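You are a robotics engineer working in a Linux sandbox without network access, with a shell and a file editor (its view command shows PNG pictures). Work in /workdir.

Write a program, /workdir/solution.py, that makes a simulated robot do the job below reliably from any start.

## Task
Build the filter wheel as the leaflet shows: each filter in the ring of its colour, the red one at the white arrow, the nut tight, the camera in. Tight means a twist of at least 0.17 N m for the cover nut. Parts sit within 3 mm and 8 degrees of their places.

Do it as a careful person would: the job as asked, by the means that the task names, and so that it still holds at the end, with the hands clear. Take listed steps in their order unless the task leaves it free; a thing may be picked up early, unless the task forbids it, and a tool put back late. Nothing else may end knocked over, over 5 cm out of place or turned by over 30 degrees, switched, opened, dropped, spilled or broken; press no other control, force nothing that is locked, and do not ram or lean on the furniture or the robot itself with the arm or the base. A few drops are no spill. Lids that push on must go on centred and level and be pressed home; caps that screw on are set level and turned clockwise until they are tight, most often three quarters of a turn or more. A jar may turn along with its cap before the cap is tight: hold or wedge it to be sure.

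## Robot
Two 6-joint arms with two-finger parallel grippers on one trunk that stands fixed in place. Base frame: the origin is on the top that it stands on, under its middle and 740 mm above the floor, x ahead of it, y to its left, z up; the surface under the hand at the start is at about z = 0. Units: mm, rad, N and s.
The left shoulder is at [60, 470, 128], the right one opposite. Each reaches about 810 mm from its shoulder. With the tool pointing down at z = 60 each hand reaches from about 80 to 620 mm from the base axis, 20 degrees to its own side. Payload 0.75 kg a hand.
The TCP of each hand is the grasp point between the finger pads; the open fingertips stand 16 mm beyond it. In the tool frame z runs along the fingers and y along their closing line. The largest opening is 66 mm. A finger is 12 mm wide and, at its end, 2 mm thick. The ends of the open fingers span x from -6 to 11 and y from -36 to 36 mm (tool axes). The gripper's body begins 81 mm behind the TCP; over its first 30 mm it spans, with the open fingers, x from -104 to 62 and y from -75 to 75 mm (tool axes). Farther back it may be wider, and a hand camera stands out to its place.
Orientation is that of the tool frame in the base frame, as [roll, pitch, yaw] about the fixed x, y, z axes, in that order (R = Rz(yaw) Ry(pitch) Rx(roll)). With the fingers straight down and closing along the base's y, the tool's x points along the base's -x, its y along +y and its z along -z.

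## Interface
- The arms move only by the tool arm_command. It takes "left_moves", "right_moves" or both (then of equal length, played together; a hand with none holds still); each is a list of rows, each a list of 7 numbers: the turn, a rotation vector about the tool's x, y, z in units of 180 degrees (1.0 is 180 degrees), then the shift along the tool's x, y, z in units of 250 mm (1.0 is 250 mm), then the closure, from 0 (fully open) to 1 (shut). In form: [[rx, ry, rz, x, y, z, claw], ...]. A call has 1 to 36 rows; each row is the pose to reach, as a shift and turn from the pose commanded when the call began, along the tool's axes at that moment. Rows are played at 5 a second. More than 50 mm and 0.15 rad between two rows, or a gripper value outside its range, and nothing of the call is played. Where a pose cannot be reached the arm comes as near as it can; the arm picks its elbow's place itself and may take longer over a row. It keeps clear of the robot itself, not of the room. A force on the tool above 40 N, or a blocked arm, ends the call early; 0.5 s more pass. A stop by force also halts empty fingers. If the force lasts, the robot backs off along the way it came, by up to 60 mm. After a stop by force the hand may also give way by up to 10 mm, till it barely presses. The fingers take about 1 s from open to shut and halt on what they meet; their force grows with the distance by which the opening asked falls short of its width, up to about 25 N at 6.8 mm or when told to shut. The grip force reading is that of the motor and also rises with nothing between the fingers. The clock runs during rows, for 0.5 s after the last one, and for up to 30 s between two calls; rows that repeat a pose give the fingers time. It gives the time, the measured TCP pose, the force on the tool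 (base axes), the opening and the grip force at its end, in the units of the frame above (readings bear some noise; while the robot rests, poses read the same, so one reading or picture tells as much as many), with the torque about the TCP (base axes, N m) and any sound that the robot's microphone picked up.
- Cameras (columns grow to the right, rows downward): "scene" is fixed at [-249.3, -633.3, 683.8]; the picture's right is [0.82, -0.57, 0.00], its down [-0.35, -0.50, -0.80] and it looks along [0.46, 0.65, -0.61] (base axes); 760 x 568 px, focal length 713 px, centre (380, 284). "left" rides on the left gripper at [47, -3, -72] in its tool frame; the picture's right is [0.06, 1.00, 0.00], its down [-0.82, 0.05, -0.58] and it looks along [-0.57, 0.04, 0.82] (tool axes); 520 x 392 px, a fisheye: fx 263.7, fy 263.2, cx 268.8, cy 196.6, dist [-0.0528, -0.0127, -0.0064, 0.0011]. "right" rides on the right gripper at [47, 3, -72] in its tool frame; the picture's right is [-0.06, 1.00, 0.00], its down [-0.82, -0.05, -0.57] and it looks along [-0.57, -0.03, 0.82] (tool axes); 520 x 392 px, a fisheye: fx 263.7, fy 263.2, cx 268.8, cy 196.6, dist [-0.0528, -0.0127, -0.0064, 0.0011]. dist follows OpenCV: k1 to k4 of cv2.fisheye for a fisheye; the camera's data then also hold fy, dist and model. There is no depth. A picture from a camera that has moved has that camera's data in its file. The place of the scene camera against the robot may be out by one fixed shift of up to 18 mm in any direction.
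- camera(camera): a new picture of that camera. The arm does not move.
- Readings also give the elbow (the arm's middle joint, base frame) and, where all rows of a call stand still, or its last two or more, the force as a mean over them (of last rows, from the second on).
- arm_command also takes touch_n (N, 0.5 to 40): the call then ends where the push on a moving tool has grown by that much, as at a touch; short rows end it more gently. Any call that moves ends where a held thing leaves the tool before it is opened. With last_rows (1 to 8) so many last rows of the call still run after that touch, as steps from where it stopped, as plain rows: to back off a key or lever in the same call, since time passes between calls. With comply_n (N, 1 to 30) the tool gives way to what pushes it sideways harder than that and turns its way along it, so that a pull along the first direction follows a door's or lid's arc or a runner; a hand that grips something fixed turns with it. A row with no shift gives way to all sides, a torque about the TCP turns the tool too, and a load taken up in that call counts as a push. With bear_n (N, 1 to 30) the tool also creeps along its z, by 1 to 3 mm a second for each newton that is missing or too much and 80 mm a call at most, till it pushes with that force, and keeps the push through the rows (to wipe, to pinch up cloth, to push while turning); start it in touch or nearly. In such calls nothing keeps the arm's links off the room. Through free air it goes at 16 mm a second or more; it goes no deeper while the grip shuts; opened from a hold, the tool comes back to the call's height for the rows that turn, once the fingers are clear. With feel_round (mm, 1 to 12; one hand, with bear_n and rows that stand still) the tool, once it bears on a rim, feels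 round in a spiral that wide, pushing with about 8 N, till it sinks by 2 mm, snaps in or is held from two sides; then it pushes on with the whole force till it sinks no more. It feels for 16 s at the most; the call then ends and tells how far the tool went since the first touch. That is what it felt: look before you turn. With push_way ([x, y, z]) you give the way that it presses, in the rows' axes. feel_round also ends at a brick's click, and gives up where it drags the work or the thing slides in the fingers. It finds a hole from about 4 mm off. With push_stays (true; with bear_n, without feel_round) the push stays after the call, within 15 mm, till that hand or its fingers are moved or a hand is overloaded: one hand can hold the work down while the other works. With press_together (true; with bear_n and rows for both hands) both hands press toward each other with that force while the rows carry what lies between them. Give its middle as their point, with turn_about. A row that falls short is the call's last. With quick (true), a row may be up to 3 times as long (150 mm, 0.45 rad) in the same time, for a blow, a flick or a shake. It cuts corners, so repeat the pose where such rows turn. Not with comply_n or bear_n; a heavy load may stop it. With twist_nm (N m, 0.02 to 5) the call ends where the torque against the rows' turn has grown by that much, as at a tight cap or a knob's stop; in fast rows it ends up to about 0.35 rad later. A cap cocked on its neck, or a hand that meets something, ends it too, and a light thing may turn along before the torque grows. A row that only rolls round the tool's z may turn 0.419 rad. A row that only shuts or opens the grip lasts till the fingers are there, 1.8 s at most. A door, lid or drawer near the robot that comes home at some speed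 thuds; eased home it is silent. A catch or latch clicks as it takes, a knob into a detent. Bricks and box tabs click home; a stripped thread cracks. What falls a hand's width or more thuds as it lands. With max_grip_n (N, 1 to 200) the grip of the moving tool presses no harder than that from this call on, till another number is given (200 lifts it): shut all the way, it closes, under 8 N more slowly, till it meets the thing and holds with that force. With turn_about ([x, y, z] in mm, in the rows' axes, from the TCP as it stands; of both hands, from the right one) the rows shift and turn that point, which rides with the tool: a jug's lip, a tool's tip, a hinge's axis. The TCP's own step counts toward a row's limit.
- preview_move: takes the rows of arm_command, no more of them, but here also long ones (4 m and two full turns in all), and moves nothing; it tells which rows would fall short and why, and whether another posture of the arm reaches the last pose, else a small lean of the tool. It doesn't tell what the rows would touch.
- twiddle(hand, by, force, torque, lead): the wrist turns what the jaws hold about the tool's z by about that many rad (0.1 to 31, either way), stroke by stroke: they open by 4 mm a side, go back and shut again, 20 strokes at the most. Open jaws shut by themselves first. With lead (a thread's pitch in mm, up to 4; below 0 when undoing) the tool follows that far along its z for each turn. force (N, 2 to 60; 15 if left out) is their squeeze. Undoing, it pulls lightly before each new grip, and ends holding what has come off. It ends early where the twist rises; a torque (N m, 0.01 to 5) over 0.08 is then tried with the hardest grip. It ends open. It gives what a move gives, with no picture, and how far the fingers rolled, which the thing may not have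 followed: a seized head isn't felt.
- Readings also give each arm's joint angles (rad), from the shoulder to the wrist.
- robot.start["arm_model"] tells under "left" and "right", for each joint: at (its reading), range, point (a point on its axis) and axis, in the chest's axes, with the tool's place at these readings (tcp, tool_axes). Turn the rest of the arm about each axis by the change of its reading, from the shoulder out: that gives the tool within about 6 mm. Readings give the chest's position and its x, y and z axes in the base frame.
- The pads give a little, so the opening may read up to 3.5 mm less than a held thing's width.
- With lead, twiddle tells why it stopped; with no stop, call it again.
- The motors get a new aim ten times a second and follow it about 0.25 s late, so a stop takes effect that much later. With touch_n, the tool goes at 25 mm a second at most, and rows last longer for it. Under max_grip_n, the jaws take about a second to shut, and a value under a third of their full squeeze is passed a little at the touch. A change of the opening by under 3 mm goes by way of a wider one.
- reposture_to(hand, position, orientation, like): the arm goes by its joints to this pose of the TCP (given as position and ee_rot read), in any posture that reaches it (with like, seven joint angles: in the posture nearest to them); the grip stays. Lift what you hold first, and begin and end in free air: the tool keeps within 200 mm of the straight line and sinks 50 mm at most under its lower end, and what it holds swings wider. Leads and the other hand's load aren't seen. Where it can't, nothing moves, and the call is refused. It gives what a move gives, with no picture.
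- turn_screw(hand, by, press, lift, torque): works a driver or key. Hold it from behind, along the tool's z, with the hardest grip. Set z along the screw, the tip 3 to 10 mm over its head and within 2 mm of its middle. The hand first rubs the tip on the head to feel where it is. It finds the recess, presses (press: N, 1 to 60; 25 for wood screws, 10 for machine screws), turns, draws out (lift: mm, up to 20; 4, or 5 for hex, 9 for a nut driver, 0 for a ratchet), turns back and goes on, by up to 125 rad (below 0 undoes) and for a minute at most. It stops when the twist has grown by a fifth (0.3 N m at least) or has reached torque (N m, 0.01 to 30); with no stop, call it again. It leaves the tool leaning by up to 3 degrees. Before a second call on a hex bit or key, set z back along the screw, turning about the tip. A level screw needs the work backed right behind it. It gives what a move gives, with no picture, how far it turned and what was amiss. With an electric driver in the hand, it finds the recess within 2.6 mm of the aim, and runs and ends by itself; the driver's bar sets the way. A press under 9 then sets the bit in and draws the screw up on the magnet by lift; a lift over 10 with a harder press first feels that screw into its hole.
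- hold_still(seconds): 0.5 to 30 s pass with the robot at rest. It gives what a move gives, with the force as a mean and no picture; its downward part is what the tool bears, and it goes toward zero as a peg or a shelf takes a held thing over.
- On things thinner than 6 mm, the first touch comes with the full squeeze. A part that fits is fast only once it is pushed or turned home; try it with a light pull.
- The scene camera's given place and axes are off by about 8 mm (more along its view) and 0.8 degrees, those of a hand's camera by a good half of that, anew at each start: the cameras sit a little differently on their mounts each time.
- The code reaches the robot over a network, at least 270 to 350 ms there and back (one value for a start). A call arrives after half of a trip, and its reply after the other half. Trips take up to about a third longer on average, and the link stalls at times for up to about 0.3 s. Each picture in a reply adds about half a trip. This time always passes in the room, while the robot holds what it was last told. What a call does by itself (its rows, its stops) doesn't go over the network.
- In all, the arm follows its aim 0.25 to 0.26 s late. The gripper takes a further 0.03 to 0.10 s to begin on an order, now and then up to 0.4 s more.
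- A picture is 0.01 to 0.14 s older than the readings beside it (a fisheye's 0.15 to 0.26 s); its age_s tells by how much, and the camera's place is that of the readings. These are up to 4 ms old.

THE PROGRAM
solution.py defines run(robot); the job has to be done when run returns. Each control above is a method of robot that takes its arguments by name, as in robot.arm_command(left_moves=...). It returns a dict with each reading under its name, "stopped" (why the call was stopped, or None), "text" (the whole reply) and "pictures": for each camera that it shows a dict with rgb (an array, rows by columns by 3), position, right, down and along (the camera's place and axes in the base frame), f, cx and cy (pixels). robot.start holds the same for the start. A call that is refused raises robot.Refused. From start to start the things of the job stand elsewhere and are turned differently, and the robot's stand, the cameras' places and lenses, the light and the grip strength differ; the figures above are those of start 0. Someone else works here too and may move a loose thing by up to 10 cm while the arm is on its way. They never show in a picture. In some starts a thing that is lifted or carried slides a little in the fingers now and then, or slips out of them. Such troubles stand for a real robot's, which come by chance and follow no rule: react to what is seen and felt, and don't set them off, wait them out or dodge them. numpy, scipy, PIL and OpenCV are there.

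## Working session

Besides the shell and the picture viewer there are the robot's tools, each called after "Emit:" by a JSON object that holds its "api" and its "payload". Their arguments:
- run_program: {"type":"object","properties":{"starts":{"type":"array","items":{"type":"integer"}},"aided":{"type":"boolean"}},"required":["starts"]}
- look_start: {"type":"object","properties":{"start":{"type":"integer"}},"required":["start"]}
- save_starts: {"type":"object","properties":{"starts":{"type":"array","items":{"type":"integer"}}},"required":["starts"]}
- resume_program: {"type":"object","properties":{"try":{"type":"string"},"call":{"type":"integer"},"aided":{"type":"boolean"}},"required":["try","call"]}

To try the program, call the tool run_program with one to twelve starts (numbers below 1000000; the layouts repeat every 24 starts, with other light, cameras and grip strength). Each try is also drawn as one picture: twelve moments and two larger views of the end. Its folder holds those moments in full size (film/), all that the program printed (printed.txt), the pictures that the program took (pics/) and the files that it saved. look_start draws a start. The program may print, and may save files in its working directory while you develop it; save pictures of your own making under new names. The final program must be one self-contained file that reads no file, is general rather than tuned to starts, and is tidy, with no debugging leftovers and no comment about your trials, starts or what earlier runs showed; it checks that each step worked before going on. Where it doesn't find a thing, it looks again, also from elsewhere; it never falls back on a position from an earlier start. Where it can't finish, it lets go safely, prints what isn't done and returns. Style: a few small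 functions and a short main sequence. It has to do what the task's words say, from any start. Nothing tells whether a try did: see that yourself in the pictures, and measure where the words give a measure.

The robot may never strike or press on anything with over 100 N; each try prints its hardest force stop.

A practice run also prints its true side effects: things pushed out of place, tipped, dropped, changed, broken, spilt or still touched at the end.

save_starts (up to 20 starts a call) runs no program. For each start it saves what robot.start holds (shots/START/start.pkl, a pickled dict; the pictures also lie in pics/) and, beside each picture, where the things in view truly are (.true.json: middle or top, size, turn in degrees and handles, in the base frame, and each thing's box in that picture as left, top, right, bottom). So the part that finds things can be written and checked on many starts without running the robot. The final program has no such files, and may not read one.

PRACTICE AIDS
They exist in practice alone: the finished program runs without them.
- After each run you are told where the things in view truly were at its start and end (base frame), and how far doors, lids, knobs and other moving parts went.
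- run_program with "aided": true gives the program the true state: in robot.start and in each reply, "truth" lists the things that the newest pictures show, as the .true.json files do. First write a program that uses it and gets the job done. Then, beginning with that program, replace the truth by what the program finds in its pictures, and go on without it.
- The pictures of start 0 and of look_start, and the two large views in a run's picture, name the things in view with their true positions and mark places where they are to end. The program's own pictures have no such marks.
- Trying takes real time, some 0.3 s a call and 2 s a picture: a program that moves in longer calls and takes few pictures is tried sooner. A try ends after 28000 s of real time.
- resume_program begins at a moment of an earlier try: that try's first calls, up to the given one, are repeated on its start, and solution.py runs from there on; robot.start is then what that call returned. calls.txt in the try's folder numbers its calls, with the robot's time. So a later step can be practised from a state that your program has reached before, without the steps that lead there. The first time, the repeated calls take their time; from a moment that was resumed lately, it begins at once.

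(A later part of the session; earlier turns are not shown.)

View /workdir/v/a.png

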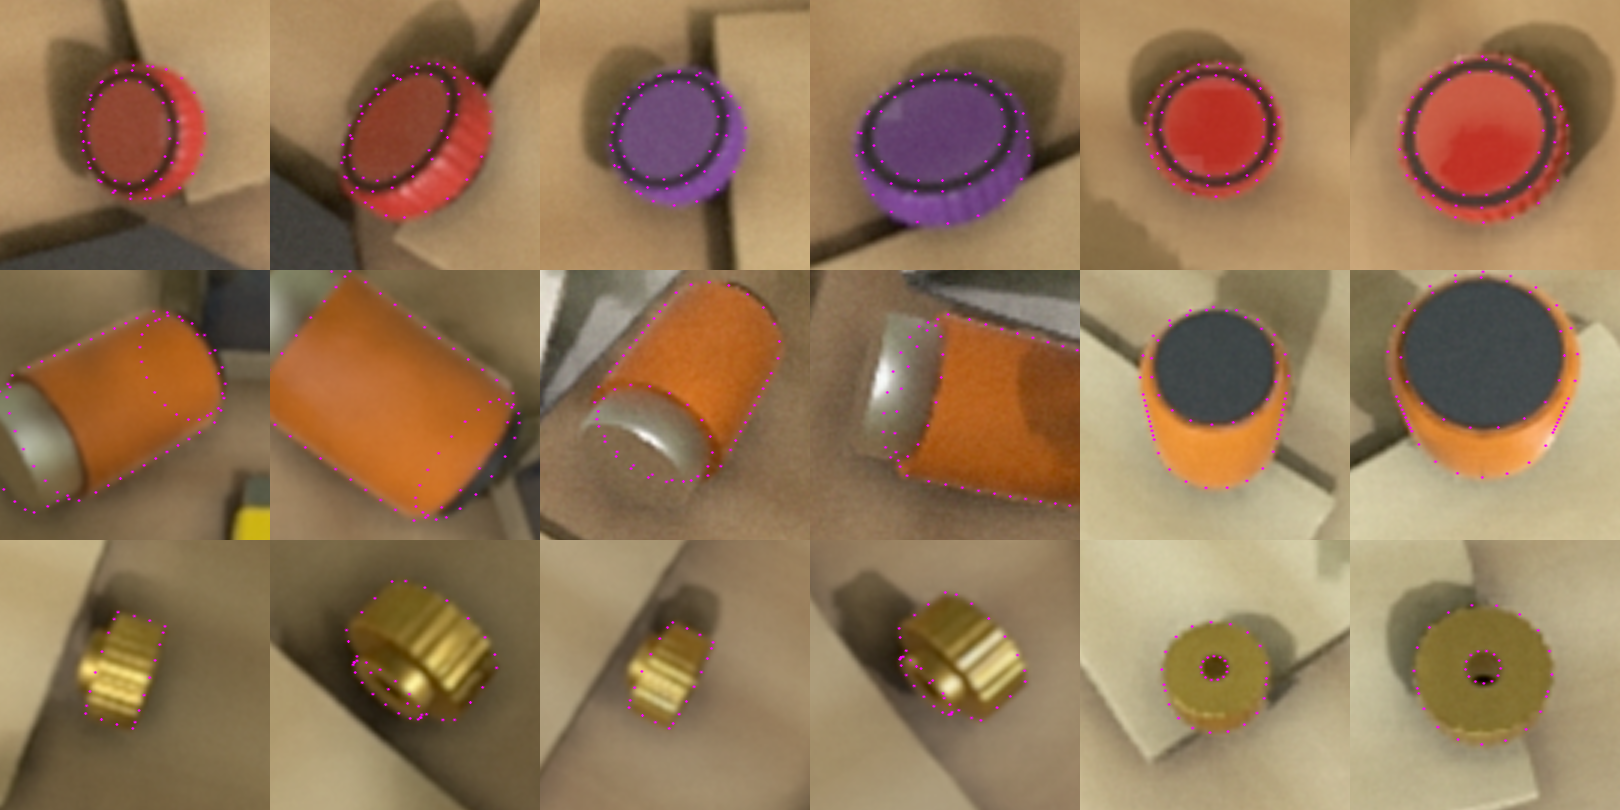

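```bash
cd /workdir && ls && cat build.sh && cat src/10_head.py src/20_view.py
```

```text
__pycache__
base0.py
base1.py
build.sh
cal.pkl
cal2.pkl
cal3.pkl
dev.py
dv.py
e5.py
e6.py
exp1.py
exp2.py
exp3.py
exp4.py
fing.pkl
g1.py
g10.py
g2.py
g3.py
g4.py
g5.py
g6.py
g7.py
g8.py
g9.py
h1.py
h10.py
h11.py
h12.py
h2.py
h3.py
h4.py
h5.py
h6.py
h7.py
h8.py
h9.py
kin.py
mont.py
pics
poses.pkl
runs
shots
solution.py
src
start0
tab.py
tab.txt
tab2.py
v
#!/bin/bash
# usage: build.sh [extra files]
cd /workdir; cat src/[1-8]*.py "$@" > solution.py; python3 -m py_compile solution.py && wc -l solution.py
"""Builds the filter wheel: disc, five filters, cover, nut, camera. Lengths in mm, angles in rad."""
import itertools

import cv2
import numpy as np
from scipy.ndimage import map_coordinates
from scipy.optimize import least_squares
from scipy.spatial.transform import Rotation

X, Y, Z = np.eye(3)
DOWN = np.diag([-1.0, 1.0, -1.0])


class Trouble(Exception):
    """A step did not work."""


# ---------------------------------------------------------------- geometry

def turn(vector):
    return cv2.Rodrigues(np.asarray(vector, float))[0]


def turn_vector(matrix):
    return Rotation.from_matrix(matrix[:3, :3]).as_rotvec()


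def frame(position=(0, 0, 0), axes=np.eye(3)):
    pose = np.eye(4)
    pose[:3, :3], pose[:3, 3] = axes, position
    return pose


def inverse(pose):
    return frame(-pose[:3, :3].T @ pose[:3, 3], pose[:3, :3].T)


def carry(pose, points):
    return np.asarray(points, float) @ pose[:3, :3].T + pose[:3, 3]


def nudge(pose, change):
    """The pose shifted by change[:3] and turned about its origin by change[3:], in base axes."""
    return frame(pose[:3, 3] + change[:3], turn(change[3:]) @ pose[:3, :3])


def gap(pose, other):
    """The change that takes other to pose."""
    return np.r_[pose[:3, 3] - other[:3, 3], turn_vector(pose[:3, :3] @ other[:3, :3].T)]


def shifted(pose, shift):
    return frame(pose[:3, 3] + shift, pose[:3, :3])


def unit(vector):
    return vector / (np.linalg.norm(vector, axis=-1, keepdims=True) + 1e-12)


def wrap(angle):
    return (angle + np.pi) % (2 * np.pi) - np.pi


def heading(vector):
    return np.arctan2(vector[1], vector[0])


def tilt(pose):
    return np.arccos(np.clip(pose[2, 2], -1, 1))


def swing(source, target):
    """The shortest turn from one direction to another."""
    axis = np.cross(source, target)
    return turn(unit(axis) * np.arctan2(np.linalg.norm(axis), source @ target))


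def levelled(pose):
    return frame(pose[:3, 3], swing(pose[:3, 2], Z) @ pose[:3, :3])


# ---------------------------------------------------------------- pictures

# A colour is (log red/green, log green/blue); a contrast adds log brightness and is inside less outside.
WOOD = np.array([0.19, 0.37])
COLOURS = {"red": (0.93, 0.28), "yellow": (0.19, 1.9), "green": (-0.68, 0.62), "blue": (-0.33, -0.5),
           "purple": (0.37, -0.55), "orange": (0.68, 1.0), "brass": (0.25, 1.05)}
DARKER, LIGHTER = np.array([0, 0, -1.0]), np.array([0, 0, 1.0])
GREY_ON_WOOD, BLACK_ON_WOOD = np.r_[-WOOD, 0], np.r_[-WOOD, -0.3]


def contrast(colour, behind=(0, 0)):
    return np.r_[np.subtract(COLOURS[colour], behind), 0]


def sample(image, pixels):
    rows = [pixels[..., 1], pixels[..., 0]]
    if image.ndim == 2:
        return map_coordinates(image, rows, order=1)
    return np.stack([map_coordinates(image[..., k], rows, order=1) for k in range(image.shape[2])], -1)


class View:
    """A fisheye picture with the camera's pose and its colours balanced on the wood."""

    def __init__(self, picture, pose):
        self.pose, self.lens = pose, picture["dist"]
        self.focal = np.array([picture["f"], picture["fy"]])
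        self.centre = np.array([picture["cx"], picture["cy"]])
        self.rgb = picture["rgb"].astype(np.float32)
        red, green, blue = np.moveaxis(np.log(cv2.GaussianBlur(self.rgb, (0, 0), 0.7) + 6), -1, 0)
        self.tone = np.dstack([red - green, green - blue, np.maximum(np.maximum(red, green), blue)])
        wood = (abs(self.tone[..., 0] - 0.25) < 0.23) & (abs(self.tone[..., 1] - 0.47) < 0.28) & (self.tone[..., 2] > 4.1)
        self.tone -= (np.median(self.tone[wood], 0) - np.r_[WOOD, 0]) if wood.mean() > 0.03 else np.array([0, 0, 5])
        rows, columns = np.indices(red.shape)
        self.clear = np.hypot(columns - red.shape[1] / 2, rows - red.shape[0] / 2) < red.shape[1] / 2 - 8
        self.clear[:3] = self.clear[-3:] = False

    def bend(self, angle):
        return 1 + sum(k * angle ** (2 * n + 2) for n, k in enumerate(self.lens))

    def project(self, points):
        local = carry(inverse(self.pose), points)
        side = np.hypot(local[..., 0], local[..., 1]) + 1e-9
        angle = np.minimum(np.arctan2(side, local[..., 2]), 1.4)
        return local[..., :2] * (angle * self.bend(angle) / side)[..., None] * self.focal + self.centre

    def rays(self, pixels):
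        flat = (np.asarray(pixels, float) - self.centre) / self.focal
        angle = side = np.linalg.norm(flat, axis=-1, keepdims=True) + 1e-9
        for _ in range(8):
            angle = side / self.bend(np.minimum(angle, 1.3))
        return np.concatenate([flat * np.sin(angle) / side, np.cos(angle)], -1) @ self.pose[:3, :3].T

    def at_height(self, pixels, height):
        rays = self.rays(pixels)
        return self.pose[:3, 3] + rays * (height - self.pose[2, 3]) / np.minimum(rays[..., 2:], -1e-3)

    def hide(self, points, margin=5):
        """Leaves out the part of the picture that the hull of these points covers."""
        mask = np.zeros(self.clear.shape, np.uint8)
        hull = cv2.convexHull(np.int32(self.project(points).round()))
        cv2.fillConvexPoly(mask, hull, 1)
        cv2.polylines(mask, [hull], True, 1, 2 * margin + 1)
        self.clear &= mask == 0

    def shows(self, pixels):
        return sample(self.clear.astype(np.float32), pixels) > 0.9

    def share(self, colour):
        """How much each pixel looks like the colour, from 0 to 1."""
        if colour == "not wood":
            return np.clip(np.linalg.norm(self.tone[..., :2] - 1.2 * WOOD, axis=-1) / 0.1 - 2.2, 0, 1) * self.clear
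        origin = WOOD if colour in ("yellow", "orange", "brass") else np.zeros(2)
        way = np.array(COLOURS[colour]) - origin
        chroma = self.tone[..., :2] - origin
        along, across = chroma @ way / (way @ way), abs(chroma @ [way[1], -way[0]]) / (way @ way)
        return (np.clip(along / 0.2 - 1.6, 0, 1) * np.clip((0.5 - across / (abs(along) + 0.1)) / 0.15, 0, 1)
                * (self.tone[..., 2] > -1.5) * self.clear).astype(np.float32)

    def from_above(self, image, places):
        """The image's values at a grid of places, weighted by how steeply these are seen."""
        steep = np.clip(unit(self.pose[:3, 3] - places)[..., 2] - 0.45, 0, 1)
        return steep * cv2.remap(image.astype(np.float32), self.project(places).astype(np.float32), None, cv2.INTER_LINEAR)


# ---------------------------------------------------------------- outlines and their fit
# An outline is rows of: point, tangent, outward direction, contrast.

def edge(points, tangents, outward, colour):
    return np.hstack([np.broadcast_to(part, points.shape) for part in (points, tangents, outward, colour)])


def circle(centre, radius, colour, middle=0.0, half=np.pi):
    count = max(4, int(half * (4 + radius / 7)))
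    angles = middle + half * (2 * (np.arange(count) + 0.5) / count - 1)
    outward = np.c_[np.cos(angles), np.sin(angles), np.zeros(count)]
    return edge(np.add(centre, radius * outward), np.cross(Z, outward), outward, colour)


def line(start, end, outward, colour, count=6):
    points = np.linspace(start, end, count + 2)[1:-1]
    return edge(points, unit(np.subtract(end, start)), outward, colour)


def facing(centre, radius, eye):
    """Middle and half width of the arc of an upright cylinder that faces the eye."""
    way = eye[:2] - centre[:2]
    return heading(way), np.arccos(min(1.0, radius / (np.linalg.norm(way) + 1e-9)))


def flanks(centre, radius, low, high, eye, colour, count=6):
    middle, half = facing(np.array(centre), radius, eye)
    ways = [turn(Z * (middle + side * half))[:, 0] for side in (1, -1)]
    return np.vstack([line(centre + radius * way + low * Z, centre + radius * way + high * Z, way, colour, count)
                      for way in ways])[:2 * count * (half > 0.5)]


def drum(radius, low, high, eye, colour):
    """The silhouette of a cylinder about the z axis."""
    middle, half = facing(np.zeros(3), radius, eye)
    parts = [flanks(np.zeros(3), radius, low, high, eye, colour, max(2, int((high - low) / 4)))]
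    for height, way in ((high, 1), (low, -1)):
        face_seen = way * (eye[2] - height) > 0
        rim = circle(height * Z, radius, colour, middle + np.pi * face_seen, np.pi - half if face_seen else half)
        rim[:, 6:9] += way * Z * (not face_seen) * 9 if half > 0.3 else 0
        parts.append(rim[:len(rim) * int(face_seen or half > 0.3)])
    return np.vstack(parts)


def find_edges(view, pose, outline, reach):
    """Looks across each outline point for its edge. Gives the points seen, their edges, normals and strengths."""
    points = carry(pose, outline[:, :3])
    pixels = view.project(points)
    keep = view.shows(pixels)
    outline, points, pixels = outline[keep], points[keep], pixels[keep]
    along = unit(view.project(points + 0.1 * outline[:, 3:6] @ pose[:3, :3].T) - pixels)
    normals = np.c_[along[:, 1], -along[:, 0]]
    outward = view.project(points + 0.1 * outline[:, 6:9] @ pose[:3, :3].T) - pixels
    normals *= np.where((normals * outward).sum(1) < 0, -1, 1)[:, None]
    steps = np.arange(-reach - 1.5, reach + 1.6, 0.5)
    across = pixels[:, None] + steps[:, None] * normals[:, None]
    tones = (sample(view.tone, across) * unit(outline[:, None, 9:])).sum(-1)
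    drop, steps = (tones[:, :-4] - tones[:, 4:]) * view.shows(across[:, 2:-2]), steps[2:-2]
    rgb = sample(view.rgb, across)
    sharp = np.linalg.norm(rgb[:, 1:-3] - rgb[:, 3:-1], axis=-1)
    best = 1 + np.argmax((np.sqrt(np.maximum(drop, 0)) * np.exp(-0.5 * (steps / reach) ** 2))[:, 1:-1], 1)
    near = abs(np.arange(len(steps)) - best[:, None]) <= 2
    peak, rows = 1 + np.argmax((sharp * near)[:, 1:-1], 1), np.arange(len(best))
    before, top, after = sharp[rows, peak - 1], sharp[rows, peak], sharp[rows, peak + 1]
    offset = steps[peak] + 0.5 * np.clip(0.5 * (after - before) / np.maximum(2 * top - before - after, 1e-3), -1, 1)
    trust = np.clip(drop[rows, best] / np.linalg.norm(outline[:, 9:], axis=1) / 0.17 - 0.4, 0, 1)
    return outline[:, :3], pixels + offset[:, None] * normals, normals, trust


class Fit:
    """The pose of an outline in some views, drawn towards a guess of the given spread (three mm, three rad)."""

    def __init__(self, views, shape, guess, spread, search=4, start=None):
        self.pose, prior = guess if start is None else start, np.diag(1 / np.square(spread))
        widest = max(3, search * views[0].focal[0] / min(np.linalg.norm(view.pose[:3, 3] - guess[:3, 3]) for view in views))
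        for reach in [widest, *np.geomspace(widest, 2, 2 + int(2.5 * np.log(widest / 2))), 2]:
            outlines = [shape(carry(inverse(self.pose), view.pose[:3, 3])) for view in views]
            found = [find_edges(view, self.pose, outline, reach) for view, outline in zip(views, outlines)]
            trust = np.concatenate([edges[3] for edges in found])
            for _ in range(2):
                poses = np.array([nudge(self.pose, change) for change in np.vstack([np.zeros(6), 1e-4 * np.eye(6)])])
                misses = np.hstack([((view.project(points @ poses[:, :3, :3].transpose(0, 2, 1) + poses[:, None, :3, 3])
                                      - edges) * normals).sum(-1) for view, (points, edges, normals, _) in zip(views, found)])
                miss, slopes = misses[0], (misses[1:] - misses[0]) / 1e-4
                weighted = slopes * trust / (1 + (miss / (0.22 * reach)) ** 2) / (0.5 * reach) ** 2
                self.certainty = weighted @ slopes.T
                pull = weighted @ miss + prior @ gap(self.pose, guess)
                self.pose = nudge(self.pose, -np.linalg.solve(self.certainty + prior, pull))
        self.score = (trust * np.exp(-miss ** 2)).sum() / max(len(trust), 0.35 * sum(map(len, outlines)))
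```

```bash
cd /workdir && cat src/30_shapes.py src/40_arm.py src/50_find.py
```

```text
# ---------------------------------------------------------------- the parts
# Each part's frame has its origin in the middle of its underside. The white arrow, the red ring and the port lie along -x.

FILTERS = ("red", "yellow", "green", "blue", "purple")
RINGS = {colour: turn(Z * k * 2 * np.pi / 5) @ [-42, 0, 6] for k, colour in enumerate(FILTERS)}
PORT = np.array([-42, 0, 29.5])


def disc_shape(eye):
    parts = [circle(6 * Z, 63, GREY_ON_WOOD), circle(21 * Z, 4.15, DARKER)]
    for colour, centre in RINGS.items():
        parts += [circle(centre, 20.3, contrast(colour)), circle(centre, 14.35, -contrast(colour, WOOD / 2))]
    return np.vstack(parts)


def housing_shape(eye):
    middle, half = facing(np.zeros(3), 72, eye)
    arrow = np.array([[-73.4, 0, 16.8], [-88.5, 8.6, 16.8], [-88.5, -8.6, 16.8]])
    rim = np.vstack([circle(16.2 * Z, 72, BLACK_ON_WOOD, middle + np.pi, np.pi - half),
                     circle(0 * Z, 72, BLACK_ON_WOOD, middle, half)[:99 * (half > 0.3)]])
    return np.vstack([rim[abs(rim[:, 1]) > 16], circle([-42, 0, 9.3], 14, contrast("blue")),
                      flanks(np.zeros(3), 3.95, 15, 38, eye, LIGHTER), flanks(np.zeros(3), 3.1, 45, 57, eye, LIGHTER)]
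                     + [line(arrow[k], arrow[k - 1], arrow.mean(0) - arrow[k - 2], LIGHTER, 5) for k in range(3)])


def cover_shape(eye):
    middle, half = facing(np.zeros(3), 72, eye)
    rim = np.vstack([circle(17.3 * Z, 72, GREY_ON_WOOD, middle + np.pi, np.pi - half),
                     circle(0 * Z, 72, GREY_ON_WOOD, middle, half)[:99 * (half > 0.3)]])
    return np.vstack([rim[rim[:, 0] < 71], circle(31 * Z, 4.3, DARKER), circle(PORT, 19.5, LIGHTER),
                      circle(PORT, 16.25, DARKER), circle([81, 0, 17.3], 9.7, GREY_ON_WOOD, 0, 2.2),
                      circle([81, 0, 17.3], 3.3, -GREY_ON_WOOD)])




def filter_shape(colour):
    def shape(eye):
        rings = [circle(12.5 * Z, 13.3, DARKER), circle(12.5 * Z, 11.5, LIGHTER)]
        return np.vstack([drum(15.8, 5, 12.5, eye, contrast(colour, WOOD))] + rings * int(eye[2] > 20))
    return shape


def finger_shape(eye):
    """The edges of the open fingers, in the tool frame."""
    parts = []
    for mirror in ([1, 1, 1], [1, -1, 1]):
        corners = np.array([[8.5, 33, 16.7], [-1.8, 32.87, 16.5], [-28.56, 40.45, -56.5], [7.9, 35.6, 16.1], [15.7, 51, -20.9]])
        near, far, root, back, shoulder = corners * mirror
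        parts += [line(near, far, -Y * mirror, DARKER, 5), line(far, root, -Y * mirror, DARKER, 14),
                  line(back, shoulder, X, DARKER, 10)]
    return np.vstack(parts)


FINGER = np.array([[8.5, 0, 16.5], [-2, 0, 16.5], [8.5, 2, 16.5], [-29, 7, -57], [17, 22, -26], [21, 45, -33], [-29, 45, -57]])


def nut_shape(eye):
    brass = contrast("brass", WOOD)
    boss = np.vstack([drum(7.5, 0, 3, eye, brass)[:99 * int(eye[2] < 4)], circle(0 * Z, 3.2, DARKER)[:99 * int(eye[2] < -20)]])
    return np.vstack([drum(12.3, 4, 15, eye, brass), circle(15 * Z, 3.2, DARKER) if eye[2] > 35 else boss])


def camera_shape(eye):
    orange, middle = contrast("orange", WOOD), facing(np.zeros(3), 18.5, eye)
    cap = circle(60 * Z, 16.5, -contrast("orange")) if eye[2] > 90 else drum(16.5, 57, 60, eye, BLACK_ON_WOOD)
    nose = flanks(np.zeros(3), 15.9, 0, 11, eye, GREY_ON_WOOD, 4)[:99 * int(eye[2] < 90)]
    return np.vstack([drum(18.5, 12, 56, eye, orange), cap, nose])


class Part:
    """A round part: how it looks, how it may lie (tilt, number of headings) and where it was last seen."""

    def __init__(self, name, colour, shape, radius, height, lies):
        self.name, self.colour, self.shape, self.radius, self.height, self.lies = name, colour, shape, radius, height, lies
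        self.pose, self.spread = None, np.array([10, 10, 8] + [min(0.25, 5 / radius)] * 2 + [0.4])

    def middle(self, pose=None):
        return carry(self.pose if pose is None else pose, self.height / 2 * Z)

    def guesses(self, place):
        for angle, count in self.lies:
            height = 5 + self.height / 2 * abs(np.cos(angle)) + self.radius * np.sin(angle) * (angle > 1)
            for step in range(count):
                axes = turn(Z * step * 2 * np.pi / count) @ turn(Y * angle)
                yield frame(place + (height - place[2]) * Z - axes[:, 2] * self.height / 2, axes)


def all_parts():
    parts = [Part("housing", "not wood", housing_shape, 72, 16, [(0, 12)]), Part("disc", "not wood", disc_shape, 63, 6, [(0, 16)]),
             Part("cover", "not wood", cover_shape, 72, 17, [(0, 16)]),
             Part("nut", "brass", nut_shape, 12.5, 15, [(0, 1), (np.pi / 2, 12)]),
             Part("camera", "orange", camera_shape, 18.5, 60, [(0, 1), (np.pi / 2, 12)])]
    parts += [Part(colour, colour, filter_shape(colour), 16, 12.5, [(0, 1), (0.5, 6)]) for colour in FILTERS]
    return {part.name: part for part in parts}


# ---------------------------------------------------------------- the arms

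JOINTS = [0, 1, 3, 4, 5, 6]
FRICTION = np.array([4.5, 9, 7.5, 2, 0.5, 6]) / 1000
SAG = np.array([0, 4.3, 3, 13, 18, 0]) / 1e5
WIDEST, TIP = 66, 16.3


def camera_pose(picture):
    return frame(picture["position"], Rotation.from_matrix(np.transpose([picture[k] for k in ("right", "down", "along")])).as_matrix())


def fingers(opening):
    return [(FINGER + opening / 2 * Y) * [1, side, 1] for side in (1, -1)]


class Arm:
    """One arm, with its joints' offsets, its camera's mount and the play that friction leaves in each joint."""

    def __init__(self, robot, side):
        self.robot, self.side, self.sign = robot, side, 1 if side == "left" else -1
        model, chest = robot.start["arm_model"][side], robot.start["chest position"]
        self.zero, self.limits, self.pivots, self.axes = (np.array(model[key])[JOINTS] for key in ("at", "range", "point", "axis"))
        self.pivots, self.axes = self.pivots + chest, unit(self.axes)
        self.home = frame(np.add(model["tcp"], chest), Rotation.from_matrix(np.transpose(model["tool_axes"])).as_matrix())
        self.offsets, self.slack, self.closure = np.zeros(6), np.zeros(6), 0.0
        self.note(robot.start)
        self.mount = self.told_mount = inverse(self.pose) @ camera_pose(robot.start["pictures"][side])

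    def forward(self, joints):
        """The tool's pose and Jacobian."""
        moved, axes, pivots = np.eye(4), [], []
        for axis, pivot, angle in zip(self.axes, self.pivots, joints - self.zero):
            axes.append(moved[:3, :3] @ axis)
            pivots.append(carry(moved, pivot))
            step = turn(axis * angle)
            moved = moved @ frame(pivot - step @ pivot, step)
        pose = moved @ self.home
        return pose, np.hstack([np.cross(axes, pose[:3, 3] - pivots), axes]).T

    def solve(self, pose, joints=None):
        """The joint angles for a pose, near the given ones or else with the elbow up; None if it is out of reach."""
        if joints is None:
            bearing = heading(carry(pose, -200 * Z) - self.pivots[1])
            roll = wrap(heading(np.cross(pose[:3, 1], Z)) - bearing)
            joints = np.array([-self.sign * bearing, 0.2, 1.6, 0, 1.3, self.sign * roll])
        for _ in range(25):
            reached, jacobian = self.forward(joints)
            step = np.linalg.solve(jacobian, gap(pose, reached))
            joints = joints + step / max(1, abs(step).max() / 0.35)
            if abs(step).max() < 1e-4:
                return joints
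        return None

    def note(self, reply):
        read = {key[len(self.side) + 1:]: value for key, value in reply.items() if key.startswith(self.side)}
        pose = frame(read["position"], Rotation.from_euler("xyz", read["ee_rot"]).as_matrix())
        self.joints = self.solve(pose, np.array(read["joint angles"])[JOINTS])
        self.opening, self.force, self.reply = read["opening"], np.array(read["force"]), reply

    @property
    def pose(self):
        return self.forward(self.joints + self.offsets)[0]

    def aim(self, joints, slack):
        """The pose to command so that the joints come to rest at these readings."""
        pose, jacobian = self.forward(joints)
        lever = jacobian[2] - 130 * np.cross(jacobian[3:].T, pose[:3, 2])[:, 2]
        return self.forward(joints + SAG * lever + slack)[0]

    def play(self, poses, rest=1, **options):
        """Plays tool poses as rows, each aimed ahead of the friction."""
        joints, slack, rows = self.joints, self.slack, []
        origin = inverse(self.aim(joints, slack))
        for pose in poses:
            goal = self.solve(pose, joints + self.offsets)
            if goal is None:
                raise Trouble("a pose is out of reach")
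            way = np.clip((goal - self.offsets - joints) / 0.0012, -1, 1)
            slack, joints = slack + way ** 2 * (np.sign(way) * FRICTION - slack), goal - self.offsets
            row = origin @ self.aim(joints, slack)
            rows.append([*turn_vector(row) / np.pi, *row[:3, 3] / 250, self.closure])
        rows = rows or [[0, 0, 0, 0, 0, 0, self.closure]]
        self.note(self.robot.arm_command(**{self.side + "_moves": np.array(rows + rows[-1:] * rest).tolist()}, **options))
        self.slack = slack
        return self.reply["stopped"]

    def move(self, pose, step=35, rest=1, **options):
        """Goes straight to a pose, turning the way that the joints allow."""
        while True:
            start, here, goal = self.joints + self.offsets, self.pose[:3, 3], self.solve(pose)
            if goal is None:
                raise Trouble("a pose is out of reach")
            turns = [self.forward(start + (goal - start) * share)[0][:3, :3] for share in np.linspace(0, 1, 7)]
            angle = sum(np.linalg.norm(turn_vector(a.T @ b)) for a, b in zip(turns, turns[1:]))
            count = int(max(np.linalg.norm(pose[:3, 3] - here) / step, angle / 0.11)) + 1
            shares = np.arange(1, count + 1)[:min(30, int(2.6 / max(angle, 1e-6) * count))] / count
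            stopped = self.play([frame(here + (pose[:3, 3] - here) * share, self.forward(start + (goal - start) * share)[0][:3, :3])
                                 for share in shares], rest, **options)
            if stopped or len(shares) == count:
                return stopped

    def settle(self, pose, within=0.7, tries=8):
        """Corrects small misses at the fingertips till the hand rests at the pose."""
        for _ in range(tries):
            miss = carry(pose, TIP * Z) - carry(self.pose, TIP * Z)
            if np.linalg.norm(miss * [1, 1, 0.5]) < within:
                break
            self.move(pose)

    def grip(self, opening, **options):
        self.closure = float(np.clip(1 - opening / WIDEST, 0, 1))
        self.play([], rest=2, **options)

    def look(self):
        picture = self.robot.camera(camera=self.side)["pictures"][self.side]
        self.joints = self.solve(camera_pose(picture) @ inverse(self.told_mount), self.joints)
        return self.view(picture, self.joints)

    def view(self, picture, joints):
        """The picture as seen from these joint readings, with the fingers left out."""
        tool = self.forward(joints + self.offsets)[0]
        view = View(picture, tool @ self.mount)
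        view.picture, view.joints = picture, joints
        for finger in fingers(self.opening):
            view.hide(carry(tool, finger), 3)
        return view


# ---------------------------------------------------------------- finding things

TABLE = np.array([[-60, -600], [560, 620]])


def grid_of(corners, step, height):
    places = np.mgrid[corners[0, 0]:corners[1, 0]:step, corners[0, 1]:corners[1, 1]:step].transpose(1, 2, 0)
    return np.dstack([places, np.full(places.shape[:2], height)])


def blobs(views, part, corners, count=3):
    """The places between the corners that look most like the part, by colour and size."""
    step, rim = min(3.0, part.radius / 6), 1.1 * part.radius + 14
    places = grid_of(corners + [[-rim], [rim]], step, 5 + 0.7 * min(part.height, 36))
    like = sum(view.from_above(view.share(part.colour), places) for view in views)
    seen = sum(view.from_above(view.clear, places) for view in views)
    like, seen = like / (seen + 0.02), seen / (seen + 0.02)
    radii = step * np.hypot(*np.indices([2 * int(rim / step) + 1] * 2) - int(rim / step))
    inner, outer = (radii < part.radius) * (0.3 + 2 * (radii / 72) ** 4), 1.0 * (abs(radii - rim + 5) < 5)
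    match = sum(sign * cv2.filter2D(like, -1, kernel) / np.maximum(cv2.filter2D(seen, -1, kernel), 0.55 * kernel.sum())
                for sign, kernel in ((1, inner), (-0.8, outer)))
    match *= ((places[..., :2] > corners[0]) & (places[..., :2] < corners[1])).all(-1)
    for _ in range(count):
        best = np.unravel_index(match.argmax(), match.shape)
        if match[best] > 0.12:
            yield places[best]
        match *= np.linalg.norm(places - places[best], axis=-1) > 1.7 * part.radius


def around(place, reach):
    return place[:2] + np.array([[-reach], [reach]])


def spot(views, part, corners):
    """Fits of the part at its likeliest places between the corners, the best first."""
    fits = []
    for place in blobs(views, part, corners):
        best = sorted(views, key=lambda view: np.linalg.norm(view.pose[:3, 3] - place) / (view.shows(view.project(place[None]))[0] + 0.1))[:2]
        fits.append(max((Fit(best, part.shape, guess, part.spread, 3 + part.radius / 10) for guess in part.guesses(place)),
                        key=lambda fit: fit.score))
    return sorted(fits, key=lambda fit: -fit.score)


def find_fingers(arm, views):
    """Corrects the camera's mount by the fingers, which stay dark and still in every picture."""
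    picture = dict(views[0].picture, rgb=np.max([view.rgb for view in views], 0))
    fit = Fit([View(picture, arm.mount)], finger_shape, np.eye(4), [5, 5, 6, 0.007, 0.007, 0.007], 14)
    if fit.score < 0.6:
        raise Trouble(f"the {arm.side} camera does not show the fingers")
    arm.mount = inverse(fit.pose) @ arm.mount


def calibrate(arm, sightings):
    """Finds the joints' offsets that make all (view, fit) sightings of a level thing on the board agree. Gives its pose."""
    base, tips = levelled(sightings[0][1].pose), frame(TIP * Z)
    spread = np.r_[[0.03, 0.02, 0.02, 0.05, 0.03, 0.04], [0.3] * 3, [0.004] * 3, [50, 50, 1.5, 0.002, 0.002, 1]]
    base[2, 3] = 9
    floor = np.diag(np.square([0.3, 0.3, 0.3, 0.002, 0.002, 0.002]))
    weights = [np.linalg.inv(np.linalg.cholesky(np.linalg.inv(fit.certainty + 1e-3 * np.eye(6)) + floor)) for _, fit in sightings]

    def mount(values):
        return nudge(tips, values[6:12]) @ inverse(tips) @ arm.mount

    def misses(values):
        return np.concatenate([values / spread] + [
            weight @ gap(arm.forward(view.joints + values[:6])[0] @ mount(values) @ inverse(view.pose) @ fit.pose,
                         nudge(base, values[12:])) for weight, (view, fit) in zip(weights, sightings)])

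    values = least_squares(misses, np.zeros(18), x_scale=spread, loss="soft_l1", f_scale=2).x
    arm.offsets, arm.mount = values[:6], mount(values)
    return nudge(base, values[12:])
```

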